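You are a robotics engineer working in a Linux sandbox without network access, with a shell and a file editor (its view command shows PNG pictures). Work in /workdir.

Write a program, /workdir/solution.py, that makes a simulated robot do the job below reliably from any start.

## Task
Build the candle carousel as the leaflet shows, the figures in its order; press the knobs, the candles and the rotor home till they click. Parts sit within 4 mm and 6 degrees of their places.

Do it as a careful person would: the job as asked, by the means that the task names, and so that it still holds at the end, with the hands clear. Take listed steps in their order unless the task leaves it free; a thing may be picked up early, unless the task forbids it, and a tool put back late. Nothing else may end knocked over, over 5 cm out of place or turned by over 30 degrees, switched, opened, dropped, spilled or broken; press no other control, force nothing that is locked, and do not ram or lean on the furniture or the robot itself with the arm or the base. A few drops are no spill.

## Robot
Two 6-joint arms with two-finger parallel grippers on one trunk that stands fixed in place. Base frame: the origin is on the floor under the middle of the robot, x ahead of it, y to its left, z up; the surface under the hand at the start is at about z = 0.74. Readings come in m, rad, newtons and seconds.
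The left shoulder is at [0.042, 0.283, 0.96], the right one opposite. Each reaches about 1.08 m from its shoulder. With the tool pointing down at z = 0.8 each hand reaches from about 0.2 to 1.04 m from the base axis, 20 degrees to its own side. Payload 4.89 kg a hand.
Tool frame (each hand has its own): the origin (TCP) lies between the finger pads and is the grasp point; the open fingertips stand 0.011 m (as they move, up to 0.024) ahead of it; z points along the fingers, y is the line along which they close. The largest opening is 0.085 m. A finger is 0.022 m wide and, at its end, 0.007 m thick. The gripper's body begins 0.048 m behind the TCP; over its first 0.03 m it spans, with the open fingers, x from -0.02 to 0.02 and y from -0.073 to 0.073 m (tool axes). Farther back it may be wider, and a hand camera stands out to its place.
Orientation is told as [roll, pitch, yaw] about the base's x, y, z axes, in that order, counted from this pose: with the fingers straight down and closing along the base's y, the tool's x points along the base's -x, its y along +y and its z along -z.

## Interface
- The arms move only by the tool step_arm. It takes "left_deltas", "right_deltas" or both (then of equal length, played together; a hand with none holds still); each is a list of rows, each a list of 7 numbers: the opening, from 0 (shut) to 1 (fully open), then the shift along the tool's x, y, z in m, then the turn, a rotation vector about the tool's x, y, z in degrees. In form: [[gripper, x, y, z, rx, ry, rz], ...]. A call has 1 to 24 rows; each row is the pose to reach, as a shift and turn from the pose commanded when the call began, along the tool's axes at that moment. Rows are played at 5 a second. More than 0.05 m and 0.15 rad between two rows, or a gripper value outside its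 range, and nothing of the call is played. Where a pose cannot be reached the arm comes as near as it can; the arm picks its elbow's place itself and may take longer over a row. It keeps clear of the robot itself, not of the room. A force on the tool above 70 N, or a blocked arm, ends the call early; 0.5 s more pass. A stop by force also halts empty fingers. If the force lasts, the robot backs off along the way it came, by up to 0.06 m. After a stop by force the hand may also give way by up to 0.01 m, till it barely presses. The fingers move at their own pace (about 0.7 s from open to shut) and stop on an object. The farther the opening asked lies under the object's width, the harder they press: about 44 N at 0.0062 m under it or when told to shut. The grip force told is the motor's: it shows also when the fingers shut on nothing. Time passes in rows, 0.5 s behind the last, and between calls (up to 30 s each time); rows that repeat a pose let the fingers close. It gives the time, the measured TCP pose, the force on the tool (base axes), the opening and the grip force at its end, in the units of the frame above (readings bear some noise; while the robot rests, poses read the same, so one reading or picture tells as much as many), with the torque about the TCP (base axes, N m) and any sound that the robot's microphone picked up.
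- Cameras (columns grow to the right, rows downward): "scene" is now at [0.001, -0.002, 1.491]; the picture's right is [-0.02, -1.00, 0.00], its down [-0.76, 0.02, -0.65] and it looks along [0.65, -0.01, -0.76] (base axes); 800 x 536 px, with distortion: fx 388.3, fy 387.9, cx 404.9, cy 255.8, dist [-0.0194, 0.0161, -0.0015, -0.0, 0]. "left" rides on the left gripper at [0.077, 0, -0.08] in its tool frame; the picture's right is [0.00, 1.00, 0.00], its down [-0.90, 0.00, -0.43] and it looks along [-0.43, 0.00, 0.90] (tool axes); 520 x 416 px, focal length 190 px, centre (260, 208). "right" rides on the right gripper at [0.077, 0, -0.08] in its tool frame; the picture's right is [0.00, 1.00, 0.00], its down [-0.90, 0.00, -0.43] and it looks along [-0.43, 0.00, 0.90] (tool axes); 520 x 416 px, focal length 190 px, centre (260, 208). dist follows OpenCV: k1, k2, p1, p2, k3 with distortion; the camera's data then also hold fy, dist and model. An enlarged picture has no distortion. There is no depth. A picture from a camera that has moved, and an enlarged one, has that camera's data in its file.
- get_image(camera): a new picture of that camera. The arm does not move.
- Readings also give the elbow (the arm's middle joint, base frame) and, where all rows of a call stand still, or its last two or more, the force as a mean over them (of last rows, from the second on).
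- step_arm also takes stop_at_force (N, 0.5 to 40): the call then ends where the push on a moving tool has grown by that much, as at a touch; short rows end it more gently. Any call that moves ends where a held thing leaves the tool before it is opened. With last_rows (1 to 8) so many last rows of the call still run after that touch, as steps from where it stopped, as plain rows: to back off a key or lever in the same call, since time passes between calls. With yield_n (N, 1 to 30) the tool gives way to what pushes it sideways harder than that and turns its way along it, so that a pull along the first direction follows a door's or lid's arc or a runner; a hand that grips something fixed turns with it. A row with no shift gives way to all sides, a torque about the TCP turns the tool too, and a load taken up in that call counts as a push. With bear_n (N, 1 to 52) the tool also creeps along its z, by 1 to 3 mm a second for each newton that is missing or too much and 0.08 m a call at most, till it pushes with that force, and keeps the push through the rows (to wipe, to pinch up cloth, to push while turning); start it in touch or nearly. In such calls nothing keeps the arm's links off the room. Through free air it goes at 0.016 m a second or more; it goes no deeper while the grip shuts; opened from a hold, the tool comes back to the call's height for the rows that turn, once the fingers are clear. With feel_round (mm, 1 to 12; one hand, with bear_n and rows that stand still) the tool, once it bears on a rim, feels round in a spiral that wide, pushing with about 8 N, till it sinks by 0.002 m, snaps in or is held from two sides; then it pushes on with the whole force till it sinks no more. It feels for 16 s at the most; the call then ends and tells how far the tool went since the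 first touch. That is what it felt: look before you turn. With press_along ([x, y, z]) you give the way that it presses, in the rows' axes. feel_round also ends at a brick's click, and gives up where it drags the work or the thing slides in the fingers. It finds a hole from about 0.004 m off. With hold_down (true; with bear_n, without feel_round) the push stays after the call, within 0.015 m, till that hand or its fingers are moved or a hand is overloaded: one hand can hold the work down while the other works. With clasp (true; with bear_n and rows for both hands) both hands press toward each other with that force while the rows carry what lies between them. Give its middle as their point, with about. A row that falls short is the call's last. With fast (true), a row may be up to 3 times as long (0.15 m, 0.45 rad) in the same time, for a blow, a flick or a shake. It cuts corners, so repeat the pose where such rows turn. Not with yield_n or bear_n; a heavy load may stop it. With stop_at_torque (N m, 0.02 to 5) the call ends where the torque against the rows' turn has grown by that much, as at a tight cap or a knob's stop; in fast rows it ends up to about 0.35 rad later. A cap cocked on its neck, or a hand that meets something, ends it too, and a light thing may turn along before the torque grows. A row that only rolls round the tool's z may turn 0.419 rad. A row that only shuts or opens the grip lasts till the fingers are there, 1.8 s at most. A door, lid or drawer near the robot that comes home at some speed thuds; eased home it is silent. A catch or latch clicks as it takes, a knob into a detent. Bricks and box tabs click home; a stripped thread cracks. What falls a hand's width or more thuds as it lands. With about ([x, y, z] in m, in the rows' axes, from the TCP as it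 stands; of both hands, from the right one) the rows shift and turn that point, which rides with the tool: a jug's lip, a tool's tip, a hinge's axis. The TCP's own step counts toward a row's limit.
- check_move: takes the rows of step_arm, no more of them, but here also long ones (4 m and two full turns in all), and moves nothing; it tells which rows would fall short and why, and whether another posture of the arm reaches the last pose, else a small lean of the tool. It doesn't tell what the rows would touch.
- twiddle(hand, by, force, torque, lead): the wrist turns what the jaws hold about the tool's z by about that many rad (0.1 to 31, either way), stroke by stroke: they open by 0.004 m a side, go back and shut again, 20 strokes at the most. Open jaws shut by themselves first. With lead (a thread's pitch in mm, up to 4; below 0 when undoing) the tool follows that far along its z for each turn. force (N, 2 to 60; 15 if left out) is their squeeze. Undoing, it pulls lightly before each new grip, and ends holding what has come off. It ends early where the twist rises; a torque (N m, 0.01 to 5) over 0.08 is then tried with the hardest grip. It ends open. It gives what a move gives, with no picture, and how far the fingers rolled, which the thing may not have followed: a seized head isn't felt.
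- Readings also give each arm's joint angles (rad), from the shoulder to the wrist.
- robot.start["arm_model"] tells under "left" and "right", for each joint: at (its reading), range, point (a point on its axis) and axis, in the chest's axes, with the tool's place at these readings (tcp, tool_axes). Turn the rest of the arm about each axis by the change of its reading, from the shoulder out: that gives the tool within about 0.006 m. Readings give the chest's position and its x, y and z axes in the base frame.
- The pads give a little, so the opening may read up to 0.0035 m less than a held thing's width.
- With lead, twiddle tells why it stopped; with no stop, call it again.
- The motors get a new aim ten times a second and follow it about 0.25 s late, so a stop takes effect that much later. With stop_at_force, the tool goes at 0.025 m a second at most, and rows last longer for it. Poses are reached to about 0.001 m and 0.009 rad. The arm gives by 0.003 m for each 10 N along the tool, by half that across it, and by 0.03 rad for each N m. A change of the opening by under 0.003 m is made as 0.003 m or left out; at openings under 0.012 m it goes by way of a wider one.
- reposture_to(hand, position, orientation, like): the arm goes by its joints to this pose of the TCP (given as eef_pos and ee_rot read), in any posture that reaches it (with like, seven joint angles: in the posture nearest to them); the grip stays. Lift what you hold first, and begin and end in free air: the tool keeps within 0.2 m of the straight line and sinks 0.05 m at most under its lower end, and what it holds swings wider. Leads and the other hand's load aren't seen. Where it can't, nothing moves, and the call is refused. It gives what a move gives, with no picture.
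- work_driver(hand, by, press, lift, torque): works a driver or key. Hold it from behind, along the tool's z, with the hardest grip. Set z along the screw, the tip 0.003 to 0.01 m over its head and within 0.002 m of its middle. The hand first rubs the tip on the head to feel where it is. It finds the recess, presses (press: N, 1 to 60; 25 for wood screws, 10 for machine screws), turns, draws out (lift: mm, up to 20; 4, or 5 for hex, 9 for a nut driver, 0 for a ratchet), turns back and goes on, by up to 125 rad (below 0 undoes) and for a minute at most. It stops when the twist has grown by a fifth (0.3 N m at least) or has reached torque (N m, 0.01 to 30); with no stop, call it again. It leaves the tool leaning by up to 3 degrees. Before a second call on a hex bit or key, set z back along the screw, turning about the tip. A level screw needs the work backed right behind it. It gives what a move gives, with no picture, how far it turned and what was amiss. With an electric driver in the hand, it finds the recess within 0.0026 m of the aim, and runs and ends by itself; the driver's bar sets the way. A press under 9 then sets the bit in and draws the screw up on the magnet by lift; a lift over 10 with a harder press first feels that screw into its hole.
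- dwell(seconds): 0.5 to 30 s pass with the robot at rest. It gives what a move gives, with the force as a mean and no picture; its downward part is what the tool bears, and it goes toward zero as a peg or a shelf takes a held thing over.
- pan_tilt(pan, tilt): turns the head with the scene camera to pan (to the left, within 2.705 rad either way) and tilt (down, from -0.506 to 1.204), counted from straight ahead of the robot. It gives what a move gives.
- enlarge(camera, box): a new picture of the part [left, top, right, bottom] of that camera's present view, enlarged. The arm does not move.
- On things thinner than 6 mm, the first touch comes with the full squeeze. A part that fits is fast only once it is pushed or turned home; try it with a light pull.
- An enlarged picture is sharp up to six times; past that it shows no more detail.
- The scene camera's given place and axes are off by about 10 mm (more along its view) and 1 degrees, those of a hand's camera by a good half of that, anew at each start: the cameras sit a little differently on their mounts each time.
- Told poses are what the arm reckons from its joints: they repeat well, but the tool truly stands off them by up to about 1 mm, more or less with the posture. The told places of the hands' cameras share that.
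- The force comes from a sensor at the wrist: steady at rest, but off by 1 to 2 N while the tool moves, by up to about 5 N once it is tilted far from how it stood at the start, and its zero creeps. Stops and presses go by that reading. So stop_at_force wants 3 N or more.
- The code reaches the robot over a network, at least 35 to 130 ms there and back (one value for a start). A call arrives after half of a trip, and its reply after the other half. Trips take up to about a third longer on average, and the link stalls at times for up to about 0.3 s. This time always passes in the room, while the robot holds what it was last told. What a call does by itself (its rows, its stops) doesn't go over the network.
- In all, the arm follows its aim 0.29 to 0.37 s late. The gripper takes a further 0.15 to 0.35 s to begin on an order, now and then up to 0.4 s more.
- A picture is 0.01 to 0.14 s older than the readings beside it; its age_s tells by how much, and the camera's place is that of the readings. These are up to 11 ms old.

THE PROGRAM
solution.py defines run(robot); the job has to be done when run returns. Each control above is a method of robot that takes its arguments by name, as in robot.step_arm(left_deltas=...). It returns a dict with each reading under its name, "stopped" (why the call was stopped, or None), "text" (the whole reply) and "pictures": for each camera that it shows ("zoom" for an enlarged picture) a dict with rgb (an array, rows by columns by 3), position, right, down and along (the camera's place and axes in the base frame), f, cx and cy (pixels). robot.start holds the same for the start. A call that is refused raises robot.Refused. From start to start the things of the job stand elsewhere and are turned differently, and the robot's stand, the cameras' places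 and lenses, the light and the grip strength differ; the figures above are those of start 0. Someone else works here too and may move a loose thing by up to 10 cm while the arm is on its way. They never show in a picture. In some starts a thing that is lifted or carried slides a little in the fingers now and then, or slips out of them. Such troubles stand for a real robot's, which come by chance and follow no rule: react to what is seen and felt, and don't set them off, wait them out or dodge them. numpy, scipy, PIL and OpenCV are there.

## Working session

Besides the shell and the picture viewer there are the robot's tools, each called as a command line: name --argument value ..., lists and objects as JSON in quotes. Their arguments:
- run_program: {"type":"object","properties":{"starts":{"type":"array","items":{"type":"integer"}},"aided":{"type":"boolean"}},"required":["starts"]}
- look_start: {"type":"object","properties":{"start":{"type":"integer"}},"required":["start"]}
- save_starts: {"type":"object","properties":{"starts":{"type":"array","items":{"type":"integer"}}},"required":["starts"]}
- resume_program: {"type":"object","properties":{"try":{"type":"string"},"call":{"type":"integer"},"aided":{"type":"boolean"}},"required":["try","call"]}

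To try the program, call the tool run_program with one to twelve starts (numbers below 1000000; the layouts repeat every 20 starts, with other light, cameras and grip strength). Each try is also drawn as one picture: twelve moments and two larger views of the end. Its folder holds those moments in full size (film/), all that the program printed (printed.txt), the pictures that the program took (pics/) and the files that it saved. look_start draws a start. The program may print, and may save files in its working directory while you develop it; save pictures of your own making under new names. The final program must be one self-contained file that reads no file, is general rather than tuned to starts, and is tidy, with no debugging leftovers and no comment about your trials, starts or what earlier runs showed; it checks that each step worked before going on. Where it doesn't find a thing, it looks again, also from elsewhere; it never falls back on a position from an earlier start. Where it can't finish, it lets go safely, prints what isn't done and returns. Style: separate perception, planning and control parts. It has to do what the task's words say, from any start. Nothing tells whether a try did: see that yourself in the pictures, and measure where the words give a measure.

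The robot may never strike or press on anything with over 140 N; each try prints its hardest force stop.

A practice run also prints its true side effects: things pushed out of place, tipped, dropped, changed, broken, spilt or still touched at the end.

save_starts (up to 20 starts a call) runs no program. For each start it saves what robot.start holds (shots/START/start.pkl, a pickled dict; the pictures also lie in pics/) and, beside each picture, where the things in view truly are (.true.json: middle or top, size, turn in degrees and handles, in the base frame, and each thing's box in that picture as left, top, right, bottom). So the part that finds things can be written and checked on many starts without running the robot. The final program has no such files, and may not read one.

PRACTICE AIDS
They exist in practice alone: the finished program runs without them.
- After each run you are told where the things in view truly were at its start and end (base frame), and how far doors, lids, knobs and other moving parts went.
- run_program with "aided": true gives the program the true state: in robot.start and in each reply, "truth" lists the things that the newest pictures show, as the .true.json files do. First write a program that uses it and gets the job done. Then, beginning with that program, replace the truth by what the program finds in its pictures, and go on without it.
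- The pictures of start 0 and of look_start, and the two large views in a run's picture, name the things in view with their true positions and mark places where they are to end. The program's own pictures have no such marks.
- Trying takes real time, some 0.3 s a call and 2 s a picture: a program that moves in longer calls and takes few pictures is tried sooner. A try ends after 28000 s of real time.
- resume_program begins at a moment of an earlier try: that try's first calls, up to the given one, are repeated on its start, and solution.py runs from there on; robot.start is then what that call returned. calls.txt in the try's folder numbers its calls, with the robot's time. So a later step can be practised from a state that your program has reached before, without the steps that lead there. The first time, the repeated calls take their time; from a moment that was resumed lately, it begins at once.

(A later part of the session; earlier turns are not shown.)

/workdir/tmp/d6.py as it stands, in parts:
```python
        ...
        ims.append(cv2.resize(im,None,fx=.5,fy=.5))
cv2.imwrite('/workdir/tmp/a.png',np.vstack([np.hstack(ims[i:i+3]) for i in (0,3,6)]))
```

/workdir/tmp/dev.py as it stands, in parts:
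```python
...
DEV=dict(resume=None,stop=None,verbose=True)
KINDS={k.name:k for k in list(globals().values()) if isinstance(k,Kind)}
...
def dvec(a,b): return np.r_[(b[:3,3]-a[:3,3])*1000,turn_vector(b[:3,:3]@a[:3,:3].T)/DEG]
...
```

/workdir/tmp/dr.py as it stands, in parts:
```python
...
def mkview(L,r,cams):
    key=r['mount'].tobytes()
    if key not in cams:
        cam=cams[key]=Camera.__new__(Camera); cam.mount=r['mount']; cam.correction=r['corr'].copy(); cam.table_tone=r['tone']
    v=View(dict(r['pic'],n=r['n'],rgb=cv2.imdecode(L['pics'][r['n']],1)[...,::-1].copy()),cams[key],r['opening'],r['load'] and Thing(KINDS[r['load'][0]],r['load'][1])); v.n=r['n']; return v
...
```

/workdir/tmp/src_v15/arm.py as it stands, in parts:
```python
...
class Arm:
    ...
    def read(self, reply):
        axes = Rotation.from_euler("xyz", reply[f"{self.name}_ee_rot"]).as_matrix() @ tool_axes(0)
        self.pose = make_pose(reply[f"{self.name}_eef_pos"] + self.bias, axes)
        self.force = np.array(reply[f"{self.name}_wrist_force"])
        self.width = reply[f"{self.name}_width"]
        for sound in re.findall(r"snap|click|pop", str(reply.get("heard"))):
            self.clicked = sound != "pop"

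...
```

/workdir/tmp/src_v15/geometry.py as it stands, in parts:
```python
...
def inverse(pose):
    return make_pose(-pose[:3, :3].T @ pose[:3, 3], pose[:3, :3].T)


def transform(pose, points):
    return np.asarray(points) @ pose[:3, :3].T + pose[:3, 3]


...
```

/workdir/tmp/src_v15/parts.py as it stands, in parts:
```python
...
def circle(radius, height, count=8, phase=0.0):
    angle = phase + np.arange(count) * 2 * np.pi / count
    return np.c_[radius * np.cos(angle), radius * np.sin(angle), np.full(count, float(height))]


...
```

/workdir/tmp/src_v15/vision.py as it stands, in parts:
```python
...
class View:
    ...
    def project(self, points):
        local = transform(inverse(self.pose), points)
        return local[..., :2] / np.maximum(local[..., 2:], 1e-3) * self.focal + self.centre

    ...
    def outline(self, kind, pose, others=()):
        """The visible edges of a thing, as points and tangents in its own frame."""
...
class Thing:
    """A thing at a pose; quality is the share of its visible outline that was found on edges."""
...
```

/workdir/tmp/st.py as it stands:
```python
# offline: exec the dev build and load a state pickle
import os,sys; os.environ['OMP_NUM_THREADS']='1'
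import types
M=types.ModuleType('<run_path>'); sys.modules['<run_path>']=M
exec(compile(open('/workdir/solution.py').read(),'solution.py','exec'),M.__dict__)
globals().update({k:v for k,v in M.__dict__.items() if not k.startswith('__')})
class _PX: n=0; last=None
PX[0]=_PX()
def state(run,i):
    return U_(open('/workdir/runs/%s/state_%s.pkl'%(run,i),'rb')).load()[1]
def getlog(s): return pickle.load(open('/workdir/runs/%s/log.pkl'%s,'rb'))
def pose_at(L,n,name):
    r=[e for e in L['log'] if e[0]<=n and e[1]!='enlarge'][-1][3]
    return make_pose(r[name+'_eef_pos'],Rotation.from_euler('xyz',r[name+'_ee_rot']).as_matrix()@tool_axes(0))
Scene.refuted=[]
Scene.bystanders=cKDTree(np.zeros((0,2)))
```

View /workdir/runs/047_start91/film.png

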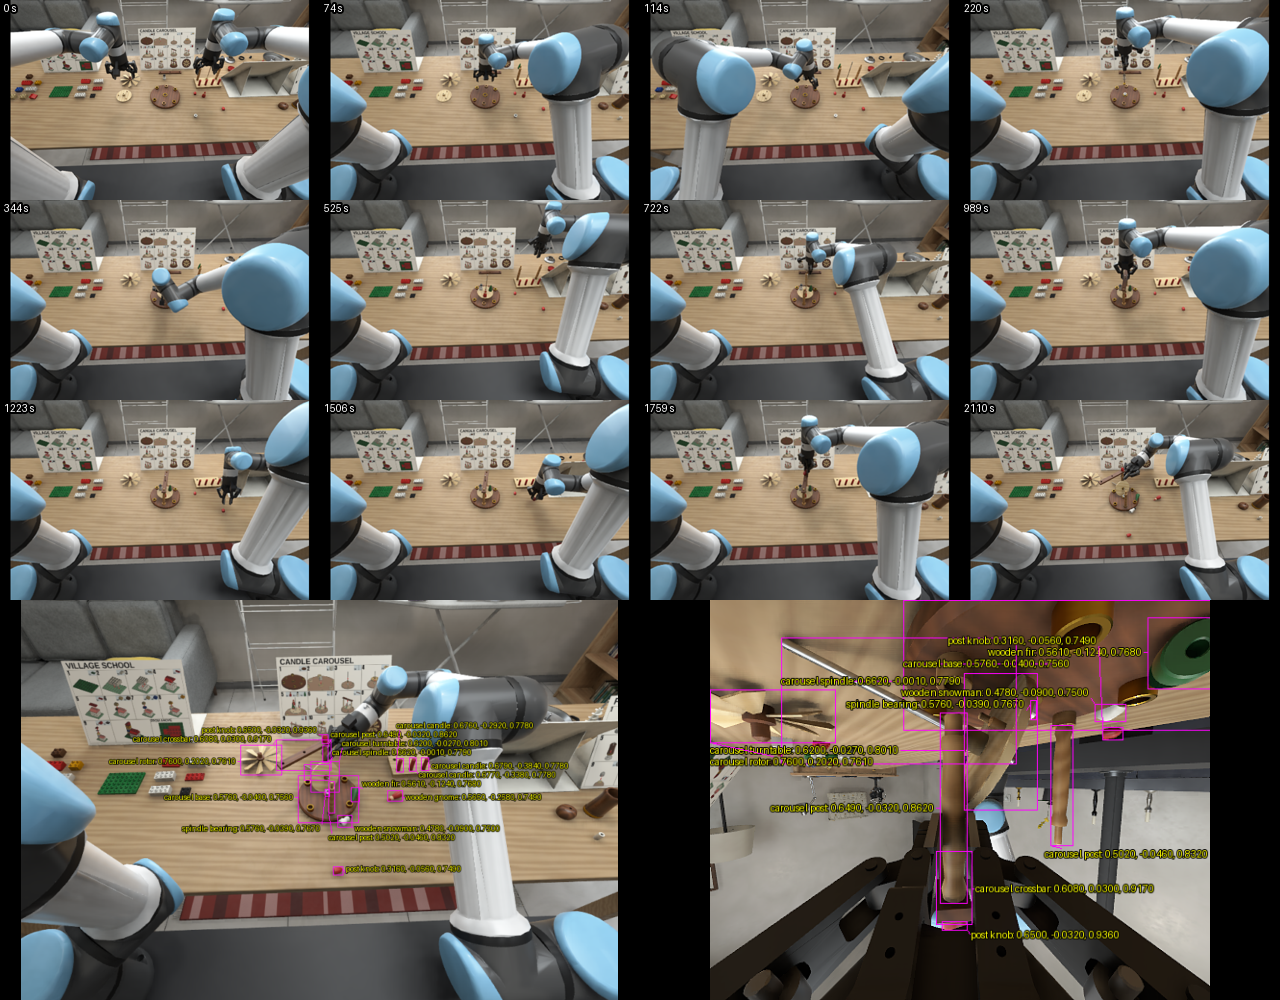

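```bash
cd /workdir; grep " cal " runs/047_start91/full.txt; awk '/STEP 9 knob/{f=1} f' runs/047_start91/full.txt | grep -v "sharpen knob\|measure_seated \(spindle\|turnt\|crossbar\)" | cut -c1-170 | head -190
```

```text
[45]   cal 5 q0.97 [ 0.8 -0.3  0.9  0.   0.   0. ] [ 3.3 11.6 -0.8 -0.3  0.5  0.5]
[59]   cal 5 q0.97 [-1.2  1.4 -1.6 -0.   0.   0. ] [ 0.4 -0.8 -3.1 -0.4 -0.3  0.5]
[877] STEP 9 knob 
[877]  plan knob right pick -10/-20/0 place -84/70/0 cost 1.1 
[882]   fit#381 measure_resting knob q0.97 [-0.  -0.  -0.  -0.  -0.2  0.1]
[885]   fit#382 take knob q0.96 [ 0.5 -0.2 -0.2  0.  -0.  -0.1]
[885]   fit#383 take knob q0.88 [ 0.1 -0.  -0.  -0.   0.   0. ]
[887]   fit#384 measure_gripped knob q0.35 [ 0.4 -0.1  0.  -0.  -0.   0. ]
[894]   fit#385 measure_seated post q0.75 [-0.1  0.4  0.1  0.  -0.1 -0. ]
[896]   fit#386 refined knob q0.40 [-0. -0.  0. -0. -0. -0.]
[896]   fit#387 refined knob q0.92 [ 0.2 -2.4  3.5 -6.1 -0.6 -0. ]
Trouble: the knob slid in the fingers.
[905]   fit#388 sharpen base q0.94 [-0.1  0.4 -0.3 -0.   0.  -0. ]
[905]   fit#391 measure_seated post q0.89 [ 0.2  0.4  0.  -0.1 -0.1  0. ]
[905]   fit#392 measure_seated post q0.90 [-0.3 -0.1  0.  -0.1  0.1 -0. ]
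[905]  recovered; loose:  ['knob']
[905] STEP 9 knob 
[908]   fit#394 refined knob q0.93 [-0.1 -0.  -0.  -0.   0.  -0. ]
[908]   fit#395 refined knob q0.93 [-0.1 -0.  -0.2 -0.  -0.2 -0. ]
[911]   play 7 4 False F [1.1 0.8 0.1] w18.0 err [0.2 0.1 0. ] part [ -65.7 -376.     7.7]
[914]  plan knob right pick -9/-20/0 place 126/70/-0 cost 1.1 
[918]   fit#412 measure_resting knob q0.94 [-0.  -0.  -0.  -0.  -0.1  0.1]
[918]  plan knob right pick -9/-20/0 place 126/70/-0 cost 1.0 
[922]   fit#429 measure_resting knob q0.97 [ 0.  -0.  -0.1 -0.1 -0.4  0. ]
[925]   fit#430 take knob q0.95 [ 0.3  0.6  0.5  0.  -0.  -0.1]
[925]   fit#431 take knob q0.83 [ 0.   0.3  0.6  0.   0.  -0. ]
[927]   fit#432 measure_gripped knob q0.32 [ 0.2  0.1  0.1  0.  -0.   0. ]
[935]   fit#433 measure_seated post q0.74 [-0.   0.1 -0.1 -0.1 -0.1  0. ]
[937]   fit#434 refined knob q0.21 [ 0.  -0.  -0.1 -0.1 -0.  -0. ]
[937]   fit#435 refined knob q0.89 [-0.7  1.1  3.2  5.2  3.8 -0. ]
Trouble: the knob slid in the fingers.
[948]   fit#436 sharpen base q0.94 [-0.1 -0.   0.3  0.  -0.  -0. ]
[948]   fit#439 measure_seated post q0.89 [ 0.2  0.5  0.  -0.2 -0.1  0. ]
[948]   fit#440 measure_seated post q0.91 [-0.1 -0.3  0.  -0.   0.   0. ]
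[948]  recovered; loose:  ['knob']
[948] STEP 9 knob 
[951]   fit#442 refined knob q0.88 [-0.1 -0.1 -0.1 -0.  -0.  -0. ]
[951]   fit#443 refined knob q0.91 [-0.1 -0.1 -0.4 -0.1 -0.5 -0. ]
[954]   play 7 4 False F [1.3 1.5 0.9] w17.1 err [ 0.2 -0.   0. ] part [ -70.2 -373.9    7.5]
[957]  plan knob right pick -9/-20/-0 place 50/70/-0 cost 1.0 
[961]   fit#460 measure_resting knob q0.93 [-0.  -0.  -0.1 -0.1 -0.5  0.2]
[961]  plan knob right pick -9/-19/0 place 50/70/-0 cost 1.0 
[965]   fit#477 measure_resting knob q0.90 [-0.  -0.  -0.  -0.  -0.2  0. ]
[968]   fit#478 take knob q0.97 [ 0.   0.  -0.3 -0.  -0.   0. ]
[968]   fit#479 take knob q0.93 [-0.  -0.  -0.1 -0.   0.   0.2]
[970]   fit#480 measure_gripped knob q0.34 [ 0.1 -0.  -0.  -0.  -0.   0. ]
[977]   fit#481 measure_seated post q0.74 [-0.1  0.3 -0.  -0.2  0.1  0. ]
[979]   fit#482 refined knob q0.17 [-0.  -0.   0.1  0.  -0.   0. ]
[979]   fit#483 refined knob q0.93 [ 1.4  1.6  3.3  4.7 -3.9 -0. ]
Trouble: the knob slid in the fingers.
[989]   fit#484 sharpen base q0.95 [-0.   0.1 -0.2 -0.   0.   0. ]
[989]   fit#487 measure_seated post q0.87 [ 0.3  0.4  0.  -0.1 -0.1  0. ]
[989]   fit#488 measure_seated post q0.92 [-0.1 -0.2  0.  -0.   0.   0. ]
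[989]  recovered; loose:  ['knob']
[989] STEP 9 knob 
[992]   fit#490 refined knob q0.94 [-0.1  0.  -0.  -0.   0.  -0. ]
[992]   fit#491 refined knob q0.93 [-0.1 -0.  -0.4 -0.  -0.2 -0. ]
[995]   play 7 4 False F [0.7 2.  0.4] w17.1 err [ 0.4 -0.2  0. ] part [ -74.6 -374.     7.4]
[998]  plan knob right pick -10/-30/-8 place 148/60/-0 cost 2.2 
[1002]   fit#508 measure_resting knob q0.97 [-0.  -0.   0.  -0.  -0.1  0. ]
[1002]  plan knob right pick -10/-30/-8 place 148/60/-0 cost 2.3 
[1006]   fit#525 measure_resting knob q1.00 [ 0.   0.   0.  -0.  -0.1  0. ]
[1009]   fit#526 take knob q0.98 [ 0.4 -0.2 -0.4 -0.  -0.   0.2]
[1009]   fit#527 take knob q0.86 [ 0.  -0.1 -0.1  0.  -0.   0.2]
Trouble: the fingers missed the knob.
[1029]   fit#528 sharpen base q0.94 [ 0.1 -0.   0.2 -0.   0.   0. ]
[1029]   fit#531 measure_seated post q0.90 [ 0.2  0.4  0.  -0.1 -0.1  0. ]
[1029]   fit#532 measure_seated post q0.90 [-0.3 -0.2  0.  -0.   0.   0. ]
[1064]  recovered; loose:  []
[1064] STEP 9 knob 
[1064]  plan knob right pick -10/0/0 place -15/-0/0 cost 1.3 STAGING
[1068]   fit#550 measure_resting knob q0.77 [ 0.  -0.   0.  -0.  -0.   0.1]
[1071]   fit#551 take knob q0.88 [ 0.3 -0.  -0.6 -0.  -0.  -0.4]
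[1071]   fit#552 take knob q0.81 [-0.   0.  -0.1 -0.  -0.  -0.2]
[1073]   fit#553 measure_gripped knob q0.58 [ 0.5 -0.1  0.1 -0.  -0.   0. ]
[1076]   fit#554 refined knob q0.38 [ 0.2 -0.1  0.1 -0.  -0.  -0. ]
[1076]   fit#555 refined knob q0.85 [ 2.6 -0.8 -0.2  0.3  1.4 -0. ]
[1079]   play 8 4 False F [0.8 0.  0.8] w17.1 err [ 0.4 -0.3  0. ] part [ -14.2 -314.9    8.9]
[1082]  plan knob right pick -15/-20/-0 place -85/70/0 cost 2.9 
[1086]   fit#572 measure_resting knob q0.86 [-0.  -0.  -0.1 -0.1 -0.5  0.1]
[1089]   fit#573 take knob q0.98 [ 0.6  0.1 -0.3  0.   0.  -0.3]
[1089]   fit#574 take knob q0.87 [ 0.3 -0.1  0.  -0.  -0.   0.2]
[1091]   fit#575 measure_gripped knob q0.35 [-0.3 -0.  -0.  -0.   0.  -0. ]
[1098]   fit#576 measure_seated post q0.66 [ 0.1  0.2  0.  -0.1 -0.   0. ]
[1100]   fit#577 refined knob q0.37 [-0. -0. -0. -0. -0. -0.]
[1100]   fit#578 refined knob q0.92 [ 0.3 -2.6  3.5 -6.  -0.6  0. ]
Trouble: the knob slid in the fingers.
[1109]   fit#579 sharpen base q0.94 [ 0.  -0.1 -0.  -0.  -0.  -0. ]
[1109]   fit#582 measure_seated post q0.86 [ 0.2  0.3  0.  -0.1 -0.1  0. ]
[1109]   fit#583 measure_seated post q0.91 [-0.1 -0.2  0.  -0.  -0.  -0. ]
[1109]  recovered; loose:  ['knob']
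[1109] STEP 9 knob 
[1112]   fit#585 refined knob q0.91 [-0.1 -0.  -0.  -0.   0.  -0. ]
[1112]   fit#586 refined knob q0.93 [-0.1  0.  -0.1 -0.1 -0.4 -0. ]
[1115]   play 8 4 False F [1.1 0.6 1. ] w17.1 err [0.2 0.3 0. ] part [ -17.5 -314.3    7.2]
[1118]  plan knob right pick -15/-20/0 place 125/70/-0 cost 3.0 
[1122]   fit#603 measure_resting knob q0.93 [-0.  -0.  -0.1 -0.1 -0.4  0.1]
[1122]  plan knob right pick -16/-20/0 place 125/70/-0 cost 3.0 
[1126]   fit#620 measure_resting knob q0.91 [-0.  -0.  -0.1 -0.1 -0.3  0.1]
[1129]   fit#621 take knob q0.98 [-0.1 -0.3 -0.1  0.  -0.   0.1]
[1129]   fit#622 take knob q0.91 [-0.1 -0.1  0.3 -0.   0.  -0.4]
[1131]   fit#623 measure_gripped knob q0.32 [ 0.1  0.   0.   0.  -0.  -0. ]
[1139]   fit#624 measure_seated post q0.79 [-0.1  0.1  0.1 -0.5 -0.2 -0. ]
[1141]   fit#625 refined knob q0.25 [ 0.   0.   0.5  0.2  0.2 -0. ]
[1141]   fit#626 refined knob q0.93 [-0.9  1.4  2.8  4.8  3.5 -0. ]
Trouble: the knob slid in the fingers.
[1152]   fit#627 sharpen base q0.94 [-0.   0.2 -0.3  0.   0.   0. ]
[1152]   fit#630 measure_seated post q0.85 [ 0.1  0.4  0.  -0.1 -0.1  0. ]
[1152]   fit#631 measure_seated post q0.92 [-0.2 -0.1  0.  -0.  -0.  -0. ]
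[1152]  recovered; loose:  ['knob']
[1152] STEP 9 knob 
[1155]   fit#633 refined knob q0.92 [-0.1 -0.  -0.1 -0.  -0.  -0. ]
[1155]   fit#634 refined knob q0.93 [-0.1 -0.  -0.5 -0.1 -0.4 -0. ]
[1158]   play 8 4 False F [0.4 1.  1.1] w17.1 err [-0.   0.1  0. ] part [ -21.6 -313.9    7.8]
[1161]  plan knob right pick -16/0/0 place -15/-0/0 cost 1.3 STAGING
[1165]   fit#651 measure_resting knob q0.90 [-0.   0.   0.1  0.1  0.4  0. ]
[1165]  plan knob right pick -17/-0/0 place -15/-0/0 cost 1.3 STAGING
[1169]   fit#668 measure_resting knob q0.90 [-0.1  0.   0.2  0.2  0.5 -0.1]
[1172]   fit#669 take knob q0.90 [ 0.5 -0.1 -0.2 -0.   0.  -0.1]
[1172]   fit#670 take knob q0.87 [ 0.   0.   0.1 -0.  -0.   0.1]
[1174]   fit#671 measure_gripped knob q0.58 [ 0.6 -0.3  0.2 -0.  -0.  -0. ]
[1177]   fit#672 refined knob q0.46 [ 0.2 -0.1  0.1 -0.  -0.  -0. ]
[1177]   fit#673 refined knob q0.85 [ 2.5 -0.7 -0.2  0.2  0.8 -0. ]
[1180]   play 8 4 False F [-0.4 -0.3  0.5] w17.1 err [ 0.  -0.3  0. ] part [ -14.7 -315.     9.2]
[1183]  plan knob right pick -15/-20/-0 place 51/70/-0 cost 3.0 
[1183]  plan knob right pick 170/-0/8 place -47/-90/-0 cost 2.6 
[1188]   fit#690 measure_resting knob q0.93 [ 0.  -0.  -0.  -0.  -0.  -0.1]
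[1191]   fit#691 take knob q1.00 [ 0.1  0.1  0.3 -0.   0.   0. ]
[1191]   fit#692 take knob q0.98 [ 0.   0.1  0.2 -0.  -0.   0. ]
[1193]   fit#693 measure_gripped knob q0.42 [-0.5 -0.1  0.2 -0.   0.  -0. ]
[1203]   fit#694 refined knob q0.36 [ 0. -0. -0. -0. -0. -0.]
[1203]   fit#695 refined knob q0.95 [-0.8  0.6 -3.2  1.7  1.6  0.1]
Trouble: the knob slid in the fingers.
[1212]   fit#696 sharpen base q0.95 [ 0.1 -0.   0.4 -0.  -0.   0. ]
[1212]   fit#699 measure_seated post q0.88 [ 0.1  0.2  0.  -0.1 -0.1  0. ]
[1212]   fit#700 measure_seated post q0.90 [-0.3 -0.2  0.  -0.   0.1  0. ]
[1212]  recovered; loose:  ['knob']
[1212] STEP 9 knob 
[1219]   fit#702 sharpen base q0.98 [-0.5  0.7 -0.3 -0.   0.   0.2]
[1221]   fit#703 refined knob q0.99 [-0.1  0.  -0.   0.1  0.1  0. ]
[1221]   fit#704 refined knob q0.99 [-0.4  0.3 -0.4 -0.6 -0.6  0.1]
[1227]   sink True F [3.5 0.2 0.8] part [ 73.3   0.2 161. ]
[1228]   play 2 6 False F [ 3.8 -0.1  1.1] w17.1 err [-0.7 -0.2 -0. ] part [ 73.1   0.1 161. ]
[1242]   fit#705 sharpen base q0.72 [-0.5 -0.9 -0.2 -0.   0.   0.1]
[1242]   fit#706 measure_seated knob q0.65 [-2.9 -0.4 11.8 -0.  -0.4 -0. ]
[1242]   NOT HOME knob [ -3.7  -0.6  11.8  -0.3  -0.5 149.9]
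Trouble: the knob is not home.
[1252]   fit#707 sharpen base q0.94 [-0.4  0.2  0.3 -0.   0.   0.3]
[1252]   fit#710 measure_seated post q0.94 [ 0.4  0.4  0.   0.2 -0.5  0. ]
[1252]   fit#711 measure_seated post q0.89 [-0.2 -0.3  0.  -0.1 -0.  -0. ]
[1252]   fit#713 measure_seated knob q0.54 [-1.2 -1.8 -2.9  0.2 -0.2  0. ]
[1252]   NOT HOME knob [ -4.6  -2.6  -2.9  -0.5  -0.9 149.9]
[1252]   UNDO knob
[1252]  recovered; loose:  []
[1252] STEP 9 knob 
[1252]  plan knob right pick -15/0/0 place -15/-0/0 cost 1.3 STAGING
[1257]   fit#730 measure_resting knob q0.90 [-0.   0.   0.1  0.1  0.5 -0. ]
[1260]   fit#731 take knob q0.90 [ 0.2  0.1 -0.4 -0.  -0.  -0.1]
[1260]   fit#732 take knob q0.88 [ 0.   0.  -0.1  0.  -0.  -0. ]
[1262]   fit#733 measure_gripped knob q0.58 [ 0.5 -0.3  0.1 -0.  -0.  -0. ]
[1265]   fit#734 refined knob q0.45 [ 0.1 -0.   0.1 -0.  -0.1 -0. ]
[1265]   fit#735 refined knob q0.84 [ 2.3 -0.6 -0.3  0.2  0.9 -0. ]
[1268]   play 8 4 False F [-0.2  0.1  0. ] w17.1 err [ 0.3 -0.6  0. ] part [ -47.2 -239.7    9. ]
[1271]  plan knob left pick -15/-20/-8 place -137/70/0 cost 2.9 
[1277]   fit#752 measure_resting knob q0.89 [-0.  -0.  -0.1 -0.1 -0.2  0.1]
[1277]  plan knob left pick -15/-20/-8 place -137/70/0 cost 2.6 
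[1281]   fit#769 measure_resting knob q0.85 [-0.  -0.  -0.   0.   0.1  0. ]
[1284]   fit#770 take knob q0.97 [ 0.1  0.1 -0.3  0.  -0.  -0.6]
[1284]   fit#771 take knob q0.89 [ 0.   0.  -0.  -0.   0.  -0.2]
[1286]   fit#772 measure_gripped knob q0.97 [-0.3  0.2  0.   0.   0.  -0.1]
[1294]   fit#773 measure_seated post q0.89 [-1.   0.6 -0.  -0.7 -0.4  0. ]
[1296]   fit#774 refined knob q0.98 [ 0.  -0.  -0.   0.1 -0.1  0. ]
[1296]   fit#775 refined knob q0.98 [ 0.  -0.  -0.   0.3 -0.3  0. ]
[1305]   sink True F [-4.4 -0.8 -4.1] part [ 72.   2. 160.]
[1306]   play 2 6 True F [-4.5 -0.6 -4. ] w17.7 err [ 0.1 -0.  -0.6] part [ 71.9   2.  156.3]
[1307]   play 7 6 False F [-4.7 -0.6 -1.8] w17.7 err [ 0.1  0.3 -0. ] part [ 71.8   2.3 153.9]
[1310]   ! heard: snap
[1319]   fit#776 measure_seated post q0.86 [-0.9  0.3 -0.  -0.5 -0.2  0. ]
[1319]   fit#777 measure_seated knob q0.99 [ 0.4 -0.9 -1.4  0.4  0.2 -0. ]
[1319]   home knob [   0.4   -0.4   -1.4   -0.5    0.4 -119.9]
[1319]  built knob [ 0.4 -0.4 -0. ] lean 0.4
[1319] STEP 10 knob 
[1319]  plan knob right pick 28/1/0 place 23/-0/0 cost 2.6 STAGING
[1326]   fit#779 measure_resting knob q0.94 [-0.  -0.   0.2 -0.   0.  -0. ]
[1326]  plan knob right pick 125/-0/-1 place 126/-0/0 cost 0.8 
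[1330]   fit#781 measure_resting knob q0.98 [-0. -0.  0. -0.  0. -0.]
[1333]   fit#782 take knob q0.59 [ 0.  -0.1 -0.1  0.   0.   0. ]
[1333]   fit#783 take knob q0.84 [-0. -0. -0.  0.  0.  0.]
[1335]   fit#784 measure_gripped knob q0.57 [ 0.3  0.1  0.   0.  -0.1 -0. ]
[1342]   fit#785 sharpen base q0.67 [0.1 0.6 0.3 0.  0.  0. ]
[1342]   fit#786 measure_seated post q0.43 [-0.3 -0.2  0.   0.   0.5  0. ]
[1344]   fit#787 refined knob q0.55 [ 0.   0.1  0.   0.1 -0.   0. ]
```

```bash
cd /workdir; cat tmp/dr.py; cat tmp/f4.py; ls tmp/*.py | head -150 | tr '\n' ' '; cat src/vision.py
```

```text
# drop dataset: samples() -> (run, stock index, kind, place, truth things)
exec(open('/workdir/tmp/st.py').read())
import re as _re
NAMES={'spindle bearing':'bearing','carousel spindle':'spindle','carousel turntable':'turntable','wooden fir':'fir','wooden snowman':'snowman','wooden gnome':'gnome','carousel post':'post','carousel crossbar':'crossbar','post knob':'knob','carousel rotor':'rotor','carousel candle':'candle'}
def truth_upto(L,lo,hi):
    best=[]
    for e in L['log']:
        if lo<=e[0]<=hi and e[3].get('truth'):
            T=e[3]['truth']; T=T['things'] if isinstance(T,dict) else T
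            for t in T:
                if not any(b['name']==t['name'] and np.linalg.norm(np.subtract(b['centre'],t['centre']))<.008 for b in best): best.append(t)
    return best
def mkview(L,r,cams):
    key=r['mount'].tobytes()
    if key not in cams:
        cam=cams[key]=Camera.__new__(Camera); cam.mount=r['mount']; cam.correction=r['corr'].copy(); cam.table_tone=r['tone']
    v=View(dict(r['pic'],n=r['n'],rgb=cv2.imdecode(L['pics'][r['n']],1)[...,::-1].copy()),cams[key],r['opening'],r['load'] and Thing(KINDS[r['load'][0]],r['load'][1])); v.n=r['n']; return v
def stock(run,L,k):
    n,(s,recs)=U_(open('/workdir/runs/%s/stock_%d.pkl'%(run,k),'rb')).load(); cams={}
    return n,s,[mkview(L,r,cams) for r in recs]
exec(open('/workdir/tmp/dr.py').read())
DEV['verbose']=False
for run in sys.argv[1:]:
    L=getlog(run); F=L['fits']; cams={}
    for i,f in enumerate(F):
        if f['who']=='measure_resting' and f['kind']=='knob':
            vs=[mkview(L,r,cams) for r in f['views']]; others=[Thing(KINDS[k],p) for k,p in f['others']]
            floor=[g for g in F[:i] if g['kind']=='base'][-1]['pose'][2,3]
            t=time.time(); r=measure_resting(Thing(KNOB,f['pose']),vs,others,floor)
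            place=upright(np.r_[r.middle[:2],floor],heading(r.pose[:3,2]))
            qs=[sharpen(Thing(KNOB,place@p),vs,6*MM,others).quality for p in (lying_pose(KNOB),leaning_pose(KNOB,111*DEG))]
            print(run,f['n'],'was q%.2f'%f['q'],'now q%.2f lean %.0f'%(r.quality,lean_of(r.pose)/DEG),(r.middle*1000).round(1),'yaw %.0f'%(heading(r.pose[:3,2])/DEG),'flat/shoulder %.2f %.2f'%tuple(qs),'%.1fs'%(time.time()-t))
        if f['who']=='refined' and f['kind'] in('rotor','turntable') and F[i-1]['who']!='refined':
            v=mkview(L,f['views'][0],cams); load=Thing(KINDS[f['kind']],inverse(v.tool)@f['prior'])
            t=time.time(); r=measure_held(load,v)
            print(run,f['n'],f['kind'],'was q%.2f %.2f'%(f['q'],F[i+1]['q']),'now q%.2f'%r.quality,dvec(load.pose,r.pose),'%.1fs'%(time.time()-t))
    del L
tmp/a1.py tmp/a10.py tmp/a11.py tmp/a12.py tmp/a13.py tmp/a14.py tmp/a15.py tmp/a16.py tmp/a17.py tmp/a18.py tmp/a19.py tmp/a2.py tmp/a3.py tmp/a4.py tmp/a5.py tmp/a6.py tmp/a7.py tmp/a8.py tmp/a9.py tmp/b1.py tmp/b10.py tmp/b2.py tmp/b3.py tmp/b4.py tmp/b5.py tmp/b6.py tmp/b7.py tmp/b8.py tmp/b9.py tmp/c1.py tmp/c2.py tmp/c3.py tmp/c4.py tmp/c5.py tmp/cal.py tmp/calls.py tmp/cat.py tmp/cycle.py tmp/d1.py tmp/d2.py tmp/d3.py tmp/d4.py tmp/d5.py tmp/d6.py tmp/d7.py tmp/d8.py tmp/d9.py tmp/dev.py tmp/dr.py tmp/drop.py tmp/e.py tmp/e1.py tmp/e2.py tmp/e3.py tmp/e4.py tmp/e5.py tmp/e6.py tmp/e7.py tmp/e_survey.py tmp/ed.py tmp/edit1.py tmp/edit2.py tmp/exlib.py tmp/f1.py tmp/f2.py tmp/f3.py tmp/f4.py tmp/fr.py tmp/gen.py tmp/h1.py tmp/h2.py tmp/h3.py tmp/h4.py tmp/h5.py tmp/lg.py tmp/map.py tmp/mkscenes.py tmp/mont.py tmp/off.py tmp/over.py tmp/p1.py tmp/p2.py tmp/p3.py tmp/p4.py tmp/p5.py tmp/p6.py tmp/pp.py tmp/probe.py tmp/q.py tmp/q1.py tmp/q2.py tmp/q3.py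 tmp/q4.py tmp/q5.py tmp/rect.py tmp/rel.py tmp/show.py tmp/sol33.py tmp/st.py tmp/t1.py tmp/t10.py tmp/t11.py tmp/t12.py tmp/t13.py tmp/t14.py tmp/t2.py tmp/t20.py tmp/t21.py tmp/t3.py tmp/t4.py tmp/t5.py tmp/t6.py tmp/t7.py tmp/t8.py tmp/t9.py tmp/topple.py tmp/topple2.py tmp/tune.py from leaflet import *
# ======================================================================================
# Perception, part 1: views, and fitting a known shape to the edges in them.
# ======================================================================================

SHAPE_DOUBT = 0.3 * MM
MOUNT_DOUBT = (0.006, 0.006, 0.01, 0.012, 0.012, 0.012)


class Camera:
    """A hand camera: its told mount, the correction found for it, and how it sees the table's colour."""

    def __init__(self, picture, tool):
        self.mount = make_pose(CAMERA_PLACE, (inverse(tool) @ told_pose(picture))[:3, :3])
        self.optics = picture["f"], picture["cx"], picture["cy"]
        self.size = picture["rgb"].shape[1::-1]
        self.correction = np.eye(4)
        self.table_tone = np.zeros(3)

    def box_around(self, tool, points, room):
        """The part of the picture that shows these points with some room (m) around them."""
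        focal, cx, cy = self.optics
        local = transform(inverse(tool @ self.mount @ self.correction), points)
        depth = np.maximum(local[:, 2:], 0.02)
        pixels, pad = local[:, :2] / depth * focal + (cx, cy), focal * room / depth
        low, high = (pixels - pad).min(axis=0), (pixels + pad).max(axis=0)
        size = np.array(self.size, float)
        half = size / 2 * np.clip(((high - low) / size).max(), 1 / 6, 1)
        centre = np.clip((low + high) / 2, half, size - half)
        return [int(round(value)) for value in (*(centre - half), *(centre + half))]


def told_pose(picture):
    left, _, right = np.linalg.svd(np.c_[picture["right"], picture["down"], picture["along"]])
    return make_pose(picture["position"], left @ right)


def tone_of(rgb):
    """Log brightness, log red / green and log green / blue."""
    logs = np.log(rgb.astype(np.float32) + 6)
    red, green, blue = logs[..., 0], logs[..., 1], logs[..., 2]
    return np.stack([logs.mean(axis=-1), red - green, green - blue], axis=-1)


def ramp(value, zero, one):
    return np.clip((value - zero) / (one - zero), 0, 1)


def lookup(image, pixels):
    """Bilinear samples of an image at an array of (column, row)."""
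    flat = pixels.reshape(-1, 2).astype(np.float32)
    padded = np.zeros((-(-max(len(flat), 1) // 1024) * 1024, 2), np.float32)
    padded[:len(flat)] = flat
    samples = cv2.remap(image, padded.reshape(-1, 1024, 2), None, cv2.INTER_LINEAR, borderMode=cv2.BORDER_REPLICATE)
    return samples.reshape(len(padded), -1)[:len(flat)].reshape(pixels.shape[:-1] + image.shape[2:])


# Colours, told by their tone relative to the table top, which cancels the light and the camera's cast.
COLOURS = {
    "red": lambda light, red, yellow: ramp(red, 0.4, 0.65),
    "green": lambda light, red, yellow: ramp(red, -0.3, -0.5),
    "white": lambda light, red, yellow: ramp(yellow, -0.06, -0.16) * ramp(red, 0.02, -0.05)
    * ramp(red, -0.45, -0.3) * ramp(light, -0.9, -0.6),
    "black": lambda light, red, yellow: ramp(light, -0.2, -0.55) * ramp(red + yellow, -0.12, -0.3)
    * ramp(red, -0.45, -0.3),
    "walnut": lambda light, red, yellow: ramp(light, -0.12, -0.32) * ramp(red - 0.5 * yellow, 0.04, 0.12)
    * ramp(red, 0.85, 0.6),
    "brass": lambda light, red, yellow: ramp(yellow, 0.2, 0.5) * ramp(red, -0.4, -0.25),
    "beech": lambda light, red, yellow: ramp(yellow, 0.04, 0.1) * ramp(yellow, 0.55, 0.4) * ramp(red, 0.02, 0.06)
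    * ramp(red, 0.45, 0.3),
    "pale": lambda light, red, yellow: ramp(light, -0.1, 0.35) * ramp(yellow, -0.32, -0.22),
    "paper": lambda light, red, yellow: ndimage.binary_fill_holes((red + yellow < -0.18) & (light > -1.2)),
    "table": lambda light, red, yellow: ramp(np.abs(red), 0.13, 0.08) * ramp(np.abs(yellow), 0.17, 0.11)
    * ramp(light, -0.9, -0.6),
}


class View:
    """One picture with the camera's place; the hand that carries the camera, and its load, hide part of it."""

    def __init__(self, picture, camera, opening, load=None):
        self.rgb, self.camera, self.told = picture["rgb"], camera, told_pose(picture)
        self.focal = picture["f"]
        self.centre = np.array([picture["cx"], picture["cy"]]) - 0.5
        self.size = np.array(self.rgb.shape[1::-1])
        self.tool = self.told @ inverse(camera.mount)
        self.screens = [([block for block, _ in hand_blocks(opening) if block not in CAMERA_BLOCKS], self.tool)]
        if load:
            self.screens.append((load.kind.solids, self.tool @ load.pose))
        self.cache = {}
        self.mask([])

    @property
    def pose(self):
        return self.told @ self.camera.correction

    def project(self, points):
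        local = transform(inverse(self.pose), points)
        return local[..., :2] / np.maximum(local[..., 2:], 1e-3) * self.focal + self.centre

    def shows(self, pixels, border=2):
        return np.all((pixels > border) & (pixels < self.size - 1 - border), axis=-1)

    def mask(self, things, bare=()):
        """Takes the pixels that the hand and these things cover out of the search, but for where bare things lie on top."""
        self.masked = np.zeros(self.rgb.shape[:2], np.uint8)
        layers = [(thing.kind.solids, thing.pose, int(thing not in bare))
                  for thing in sorted([*things, *bare], key=lambda thing: thing.middle[2])]
        for solids, frame, covered in layers + [(*screen, 1) for screen in self.screens]:
            for solid in solids:
                points = transform(frame, solid.shell)
                points = points[transform(inverse(self.pose), points)[:, 2] > 0.01]
                if len(points) > 2:
                    hull = cv2.convexHull(np.round(self.project(points)).astype(np.int32))
                    cv2.fillConvexPoly(self.masked, hull, covered)
                    cv2.polylines(self.masked, [hull], True, covered, 1 + 2 * covered)

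    def pixel_size(self, point):
        return max(transform(inverse(self.pose), point)[2], 0.02) / self.focal

    def smooth(self, blur):
        blur = round(2 * blur) / 2
        if blur not in self.cache:
            self.cache[blur] = cv2.GaussianBlur(np.log(self.rgb.astype(np.float32) + 25), (0, 0), blur)
        return self.cache[blur]

    def colour(self, name):
        if name not in self.cache:
            tone = tone_of(cv2.GaussianBlur(self.rgb, (0, 0), 0.8)) - self.camera.table_tone
            self.cache[name] = COLOURS[name](*np.moveaxis(tone, -1, 0)).astype(np.float32)
        return self.cache[name]

    def outline(self, kind, pose, others=()):
        """The visible edges of a thing, as points and tangents in its own frame."""
        place = self.pose[:3, 3]
        eye = transform(inverse(pose), place)
        spacing = max(4 * self.pixel_size(transform(pose, kind.middle)), 0.6 * MM)
        points, tangents = map(np.vstack, zip(*(solid.edges(eye, spacing) for solid in kind.solids)))
        keep = self.shows(self.project(transform(pose, points)))
        points, tangents = points[keep], tangents[keep]
        screens = [(kind.solids, pose), *self.screens, *((other.kind.solids, other.pose) for other in others)]
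        for (solids, frame), margin in zip(screens, [0.15 * MM] + [-0.4 * MM] * len(screens)):
            into = inverse(frame)
            keep = ~hidden_by(solids, transform(into @ pose, points), transform(into, place), margin)
            points, tangents = points[keep], tangents[keep]
        return points, tangents

    def normals(self, points, tangents):
        run = unit(self.project(points + 0.1 * MM * tangents) - self.project(points))
        return np.stack([run[..., 1], -run[..., 0]], axis=-1)

    def match(self, points, tangents, reach):
        """Finds an edge within `reach` pixels of each point.

        Gives how each point's image moves across its edge as the point moves, the gaps, and the contrasts.
        """
        pixels, normals = self.project(points), self.normals(points, tangents)
        offsets = np.arange(-np.ceil(2 * reach) - 3, np.ceil(2 * reach) + 4) / 2
        across = pixels[:, None] + offsets[:, None] * normals[:, None]
        along = normals[:, None, ::-1] * (1.5, -1.5)
        profile = sum(lookup(self.smooth(1.0), across + k * along) for k in (-1, 0, 1)) / 3
        slope, offsets = np.linalg.norm(profile[:, 2:] - profile[:, :-2], axis=-1), offsets[1:-1]
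        peaks = (slope[:, 1:-1] >= slope[:, :-2]) & (slope[:, 1:-1] >= slope[:, 2:])
        merit = np.sqrt(slope[:, 1:-1]) * peaks * np.exp(-(offsets[1:-1] / reach) ** 2)
        rows, best = np.arange(len(points)), merit.argmax(axis=1) + 1
        before, peak, after = (slope[rows, best + k] for k in (-1, 0, 1))
        gaps = offsets[best] + 0.25 * np.clip((before - after) / np.minimum(before - 2 * peak + after, -1e-9), -2, 2)
        return self.motion(points, normals), gaps, ramp(peak * (merit.max(axis=1) > 0), 0.012, 0.045)

    def motion(self, points, directions):
        """How fast each point's image moves in its direction as the point moves along x, y and z."""
        slant = np.sum(directions * (self.project(points) - self.centre), axis=1, keepdims=True) / self.focal
        depth = transform(inverse(self.pose), points)[:, 2:]
        return np.c_[directions, -slant] @ self.pose[:3, :3].T * self.focal / depth


@dataclass(eq=False)
class Thing:
    """A thing at a pose; quality is the share of its visible outline that was found on edges."""
    kind: Kind
    pose: np.ndarray
    quality: float = 1.0

    @property
    def middle(self):
        return transform(self.pose, self.kind.middle)

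    @property
    def cloud(self):
        return transform(self.pose, self.kind.cloud)


def shifts(*vectors):
    """Ways in which a pose may be off, as rows of (shift, turn), each one standard deviation long."""
    return np.c_[np.array(vectors, float), np.zeros((len(vectors), 3))]


def turns(pose, pivot, *vectors):
    return np.c_[np.cross(vectors, pose[:3, 3] - pivot), np.array(vectors, float)]


def best_aligned(kind, poses, views, step, others=(), pull=0.0):
    """Of nearby poses, `step` metres apart, the one whose outline lies on the most edges, with its score.

    pull: the share of its score that a pose loses for each metre that it is from the middle one.
    """
    poses = np.array(poses)
    nominal, scores = poses[len(poses) // 2], np.zeros(len(poses))
    for view in views:
        points, tangents = view.outline(kind, nominal, others)
        if len(points) < 8:
            continue
        pick = np.linspace(0, len(points) - 1, min(len(points), 220)).astype(int)
        points, tangents = points[pick], tangents[pick]
        blur = np.clip(0.45 * step / view.pixel_size(transform(nominal, kind.middle)), 1.0, 5.0)
        image = view.smooth(blur)
        for chunk in np.array_split(np.arange(len(poses)), len(poses) // 1500 + 1):
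            axes = poses[chunk, :3, :3].transpose(0, 2, 1)
            world = points @ axes + poses[chunk, None, :3, 3]
            pixels, normals = view.project(world), blur * view.normals(world, tangents @ axes)
            across, along = (np.linalg.norm(lookup(image, pixels + d) - lookup(image, pixels - d), axis=-1)
                             for d in (normals, normals[..., ::-1] * (1, -1)))
            contrast = np.maximum(across - along, 0)
            scores[chunk] += np.sum(contrast / (contrast + 0.12) * view.shows(pixels), axis=1)
    scores = (scores + 1) * (1 - pull * np.linalg.norm((poses - nominal)[:, :3] @ np.r_[kind.middle, 1], axis=1))
    return scores.max(), poses[scores.argmax()]


def edge_equations(view, pose, outline, reach):
    """Weighted least-squares rows for a shift and turn of the pose, and how many points sit on edges."""
    points, tangents = transform(pose, outline[0]), outline[1] @ pose[:3, :3].T
    doubt = SHAPE_DOUBT / view.pixel_size(points.mean(axis=0))
    reach = max(reach, 1.5 * doubt)
    motion, gaps, contrast = view.match(points, tangents, reach)
    weights = contrast / (1 + (gaps / (0.35 * reach)) ** 2) * min(1.0, 60 / len(points)) / (0.6 ** 2 + doubt ** 2)
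    rows = np.c_[motion, np.cross(points - pose[:3, 3], motion)]
    return rows, gaps, weights, np.sum(contrast * ramp(np.abs(gaps) / max(1.0, 0.7 * doubt), 1.8, 1.0))


def fit(thing, views, freedom, start=None, slack=1.5 * MM, others=()):
    """Refines a thing's pose on the edges, within `freedom` of its present pose."""
    pose = thing.pose if start is None else start
    state = np.linalg.lstsq(freedom.T, offset(thing.pose, pose), rcond=None)[0]
    for round_, share in enumerate((1, 1, 0.7, 0.5, 0.35, 0.25, 0.2, 0.2)):
        if round_ in (0, 3):
            outlines = [(view, view.outline(thing.kind, pose, others)) for view in views]
            outlines = [(view, outline) for view, outline in outlines if len(outline[0]) >= 8]
        system, pull, found = np.eye(len(state)), -state, 0.0
        for view, outline in outlines:
            reach = np.clip(share * slack / view.pixel_size(transform(pose, thing.kind.middle)), 2.0, 14.0)
            rows, gaps, weights, hits = edge_equations(view, pose, outline, reach)
            rows = rows @ freedom.T
            system, pull, found = system + rows.T * weights @ rows, pull + rows.T @ (weights * gaps), found + hits
        step = np.linalg.solve(system, pull)
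        state, pose = state + step, nudged(pose, step @ freedom)
    return Thing(thing.kind, pose, found / max(sum(len(outline[0]) for _, outline in outlines), 1))


def pose_grid(pose, *sweeps):
    """Poses around one pose; each sweep is (row of shift and turn for one step, steps to either side)."""
    ranges = [np.arange(-count, count + 1) for _, count in sweeps]
    steps = np.array(list(itertools.product(*ranges))) @ np.array([row for row, _ in sweeps])
    poses = np.tile(np.eye(4), (len(steps), 1, 1))
    poses[:, :3, :3] = Rotation.from_rotvec(steps[:, 3:]).as_matrix() @ pose[:3, :3]
    poses[:, :3, 3] = pose[:3, 3] + steps[:, :3]
    return poses


def point_equations(view, pose, points, targets):
    """Least-squares rows, gaps and weights that bring points of a thing onto given pixels."""
    points, directions = np.tile(transform(pose, points), (2, 1)), np.repeat(np.eye(2), len(points), axis=0)
    motion = view.motion(points, directions)
    gaps = np.sum((np.tile(targets, (2, 1)) - view.project(points)) * directions, axis=1)
    return np.c_[motion, np.cross(points - pose[:3, 3], motion)], gaps, np.ones(len(gaps))


def calibration_step(prior, pose, equations, base_doubt):
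    """One step toward the camera mounts and the base pose that meet each (view, rows, gaps, weights)."""
    cameras = list(dict.fromkeys(view.camera for view, *_ in equations))
    doubts = np.r_[base_doubt, np.tile(MOUNT_DOUBT, len(cameras))]
    system = np.eye(len(doubts))
    pull = -np.concatenate([offset(prior, pose), *(offset(np.eye(4), each.correction) for each in cameras)]) / doubts
    for view, rows, gaps, weights in equations:
        axes, lever = view.pose[:3, :3], pose[:3, 3] - view.pose[:3, 3]
        own = -np.c_[rows[:, :3] @ axes, (rows[:, 3:] + np.cross(lever, rows[:, :3])) @ axes]
        rows = np.hstack([rows, *(own * (each is view.camera) for each in cameras)]) * doubts
        system, pull = system + rows.T * weights @ rows, pull + rows.T @ (weights * gaps)
    steps = (np.linalg.solve(system, pull) * doubts).reshape(-1, 6)
    for camera, step in zip(cameras, steps[1:]):
        camera.correction = camera.correction @ nudged(np.eye(4), step)
    return nudged(pose, steps[0])


def calibrate(views, base, slack, base_doubt, sightings=()):
    """Finds the cameras' true mounts, with the base's pose, from views of the base from several sides.

    sightings: (view, the base where that view shows it), to start from if a mount is far off.
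    """
    pose, points = base.pose, circle(70, 25) * MM
    targets = [(view, view.project(transform(seen.pose, points))) for view, seen in sightings]
    for _ in range(3 if targets else 0):
        equations = [(view, *point_equations(view, pose, points, pixels)) for view, pixels in targets]
        pose = calibration_step(base.pose, pose, equations, base_doubt)
    for round_, share in enumerate((1, 1, 0.7, 0.5, 0.3, 0.2, 0.1, 0.1, 0.1, 0.1)):
        if round_ in (0, 4):
            outlines = [(view, view.outline(BASE, pose)) for view in views]
            outlines = [(view, outline) for view, outline in outlines if len(outline[0]) >= 40]
        reaches = [np.clip(share * slack / view.pixel_size(pose[:3, 3]), 2.0, 10.0) for view, _ in outlines]
        found = [(view, *edge_equations(view, pose, outline, reach)) for (view, outline), reach in zip(outlines, reaches)]
        pose = calibration_step(base.pose, pose, [each[:4] for each in found], base_doubt)
    return Thing(BASE, pose, sum(each[4] for each in found) / max(sum(len(outline[0]) for _, outline in outlines), 1))
```

```bash
cd /workdir; cat > tmp/g1.py <<'EOF'
# g1.py RUN fit# ... : overlay prior (blue) and result (green) outlines of these fits -> tmp/a.png
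exec(open('/workdir/tmp/dr.py').read())
DEV['verbose']=False
run=sys.argv[1]; L=getlog(run); F=L['fits']; cams={}; tiles=[]
for i in map(int,sys.argv[2:]):
    f=F[i]; K=KINDS[f['kind']]
    for r in f['views'][-2:]:
        v=mkview(L,r,cams); im=v.rgb[...,::-1].copy(); others=[Thing(KINDS[k],p) for k,p in f['others']]
        for pose,c in ((f['prior'],(255,80,0)),(f['pose'],(0,255,0))):
            for p in v.project(transform(pose,v.outline(K,pose,others)[0])): cv2.circle(im,tuple(np.round(p).astype(int)),1,c,-1)
        cv2.putText(im,'%d %s q%.2f n%d'%(i,f['who'],f['q'],v.n),(5,15),0,.5,(255,255,255),1); tiles.append(im)
        print(i,f['who'],'tool frame prior',(transform(inverse(v.tool)@f['prior'],K.middle)*1000).round(1),'result',(transform(inverse(v.tool)@f['pose'],K.middle)*1000).round(1),'opening %.1f'%(r['opening']*1000),'corr',dvec(np.eye(4),r['corr']))
while len(tiles)%3: tiles.append(0*tiles[0])
cv2.imwrite('/workdir/tmp/a.png',np.vstack([np.hstack(tiles[k:k+3]) for k in range(0,len(tiles),3)]))
EOF
python tmp/g1.py 047_start91 382 384 386 387 553 555; grep -h " cal " runs/04[3-7]*/full.txt | awk '{print}' | sed 's/.*\] \[/[/' | head -70 | paste - - 
```

```text
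382 take tool frame prior [-3.   0.1 21.3] result [-3.5 -0.  21.3] opening 28.4 corr [ 3.3 11.6 -0.8 -0.3  0.5  0.5]
384 measure_gripped tool frame prior [ 1.6 -0.  20.3] result [ 1.3 -0.1 20.1] opening 18.0 corr [ 3.3 11.6 -0.8 -0.3  0.5  0.5]
386 refined tool frame prior [ 1.3 -0.1 20.1] result [ 1.2 -0.1 20.1] opening 18.0 corr [ 3.3 11.6 -0.8 -0.3  0.5  0.5]
387 refined tool frame prior [ 1.3 -0.1 20.1] result [-2.3 -0.1 20. ] opening 18.0 corr [ 3.3 11.6 -0.8 -0.3  0.5  0.5]
553 measure_gripped tool frame prior [ 0.8  0.  16.9] result [ 0.3  0.  16.8] opening 17.1 corr [ 3.3 11.6 -0.8 -0.3  0.5  0.5]
555 refined tool frame prior [ 0.3  0.  16.8] result [-2.4 -0.1 17.3] opening 17.1 corr [ 3.3 11.6 -0.8 -0.3  0.5  0.5]
[-1.3  0.6  2.6  0.2 -0.3 -0.5]	[-1.  -2.9 -2.7  0.1  0.5 -0.3]
[ 0.1  6.9  4.9  1.  -0.  -0.2]	[-3.3  1.3 -2.5  0.4 -0.4 -0.3]
[-1.1  6.1 -5.1  0.5  0.1 -0.2]	[ 4.9  2.6 -3.7 -0.4 -0.   0.1]
[ 4.7 -4.1 11.6  0.2  0.8 -0.1]	[ 5.8 -2.1 -5.1 -0.5  0.4 -0.3]
[  2.8  -0.9 -13.3   0.3  -0.1  -0.5]	[-4.7 -2.4  1.8  0.5 -0.4  0.6]
[ 2.   3.8  0.4  0.4  0.3 -0.6]	[-1.7 -2.2 12.3 -0.1 -0.1 -0. ]
[ 2.4  3.2  7.4 -0.5  0.2 -0.2]	[ 1.7  3.1 -7.7  0.4  0.3  0.3]
[ 7.1  1.8 -9.   0.4 -0.  -0.7]	[-5.2  4.  -2.9  0.1  0.3 -0. ]
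[-2.7 -3.1  0.1  0.2 -0.6  0. ]	[ 4.1 -4.2 -2.5  0.   0.3  0.1]
[ 3.6 -3.   1.8  0.2  0.3 -0.3]	[-0.3  0.7 -1.9  0.2 -0.4 -0.3]
[ 2.9  1.   7.5  0.3  0.4 -0.3]	[-3.6  3.2 -3.4  0.1 -0.1 -0.1]
[ 7.  -1.2 -7.3  0.5 -0.5 -0.1]	[-0.9 -2.1  9.8  0.1 -0.4  0.6]
[ 1.   2.5  6.1 -0.1  0.3  0. ]	[-10.7  -1.6  13.1   0.1   0.1   0.1]
[ 3.2  2.3 -5.8 -0.8 -0.3  0. ]	[-3.3  1.3 17.8  0.1  0.3  0.5]
[-2.   7.3  6.1  0.1 -0.1  0.2]	[-0.7  8.2  0.6  0.1 -0.2 -0.1]
[  1.    6.3 -18.1  -0.    0.2  -0.2]	[-4.4 -6.8  3.4  0.1  0.6 -0.9]
[  0.6  -0.8 -12.6  -0.6   0.4   0.6]	[ 1.7  0.   4.7 -0.3 -0.   0.1]
[-6.4  0.3 -2.8 -0.2  0.4 -0.2]	[ 4.  -5.1 -0.7 -0.5 -0.3 -0.4]
[-4.8 -4.  -2.1 -0.1  0.   0.3]	[ 2.2  0.2  4.6 -0.4 -0.3  0.3]
[ 0.8  7.4 -5.4 -0.4 -0.4 -0.1]	[ 7.3 -0.1 -3.   0.   0.4 -0. ]
[-0.6  3.  -3.1 -0.1 -0.   0.4]	[ 4.9 -2.7  2.6 -0.2 -0.1 -0.1]
[-1.3 -3.9 11.8 -0.4 -0.  -0.3]	[ 5.1 -4.8 13.   0.4  0.5 -0.3]
[ 2.3  1.8  5.3  0.8 -0.2 -0.1]	[-1.7 -3.7  4.4 -0.1  0.8  0.3]
[ 7.1 -1.7  1.5  0.2  0.2  0.6]	[0.6 1.  3.9 0.6 0.  0.2]
[ 3.7 -3.   1.6  0.2  0.3 -0.3]	[-0.2  0.7 -1.9  0.2 -0.5 -0.3]
[ 6.9 -1.2 -7.3  0.5 -0.5 -0.1]	[-1.  -2.1  9.9  0.1 -0.4  0.6]
[ 0.8  7.4 -5.5 -0.4 -0.4 -0.1]	[ 7.4 -0.1 -2.9  0.1  0.4 -0. ]
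[-1.5 -4.  12.  -0.4  0.  -0.3]	[ 5.4 -4.9 13.3  0.4  0.4 -0.3]
[ 3.3 11.6 -0.8 -0.3  0.5  0.5]	[ 0.4 -0.8 -3.1 -0.4 -0.3  0.5]
[  2.2  -2.5 -11.4  -0.2   0.1   0. ]	[-3.5  1.1  3.6  0.1 -0.2  0.1]
[ 1.8 -4.4 -0.3  0.6  0.6  0.1]	[ 0.9 -3.4  3.1 -0.2  0.4 -0.6]
[ -0.5  -3.9 -11.8  -0.2   0.1  -0.2]	[-2.1  0.8  8.5 -0.   0.5 -0.5]
[-1.3 -0.5  0.9  0.6  0.1  0.7]	[-0.1 -2.4  7.9  0.   0.8 -0.3]
[-5.6 -3.5  1.   0.2  0.3 -0.1]	[-0.2  1.   3.3 -0.1 -0.3 -0. ]
[ 5.1  5.4  3.2 -0.5  0.5 -0. ]	[ 0.5 -1.5 -1.3 -0.2 -0.3 -0. ]
```

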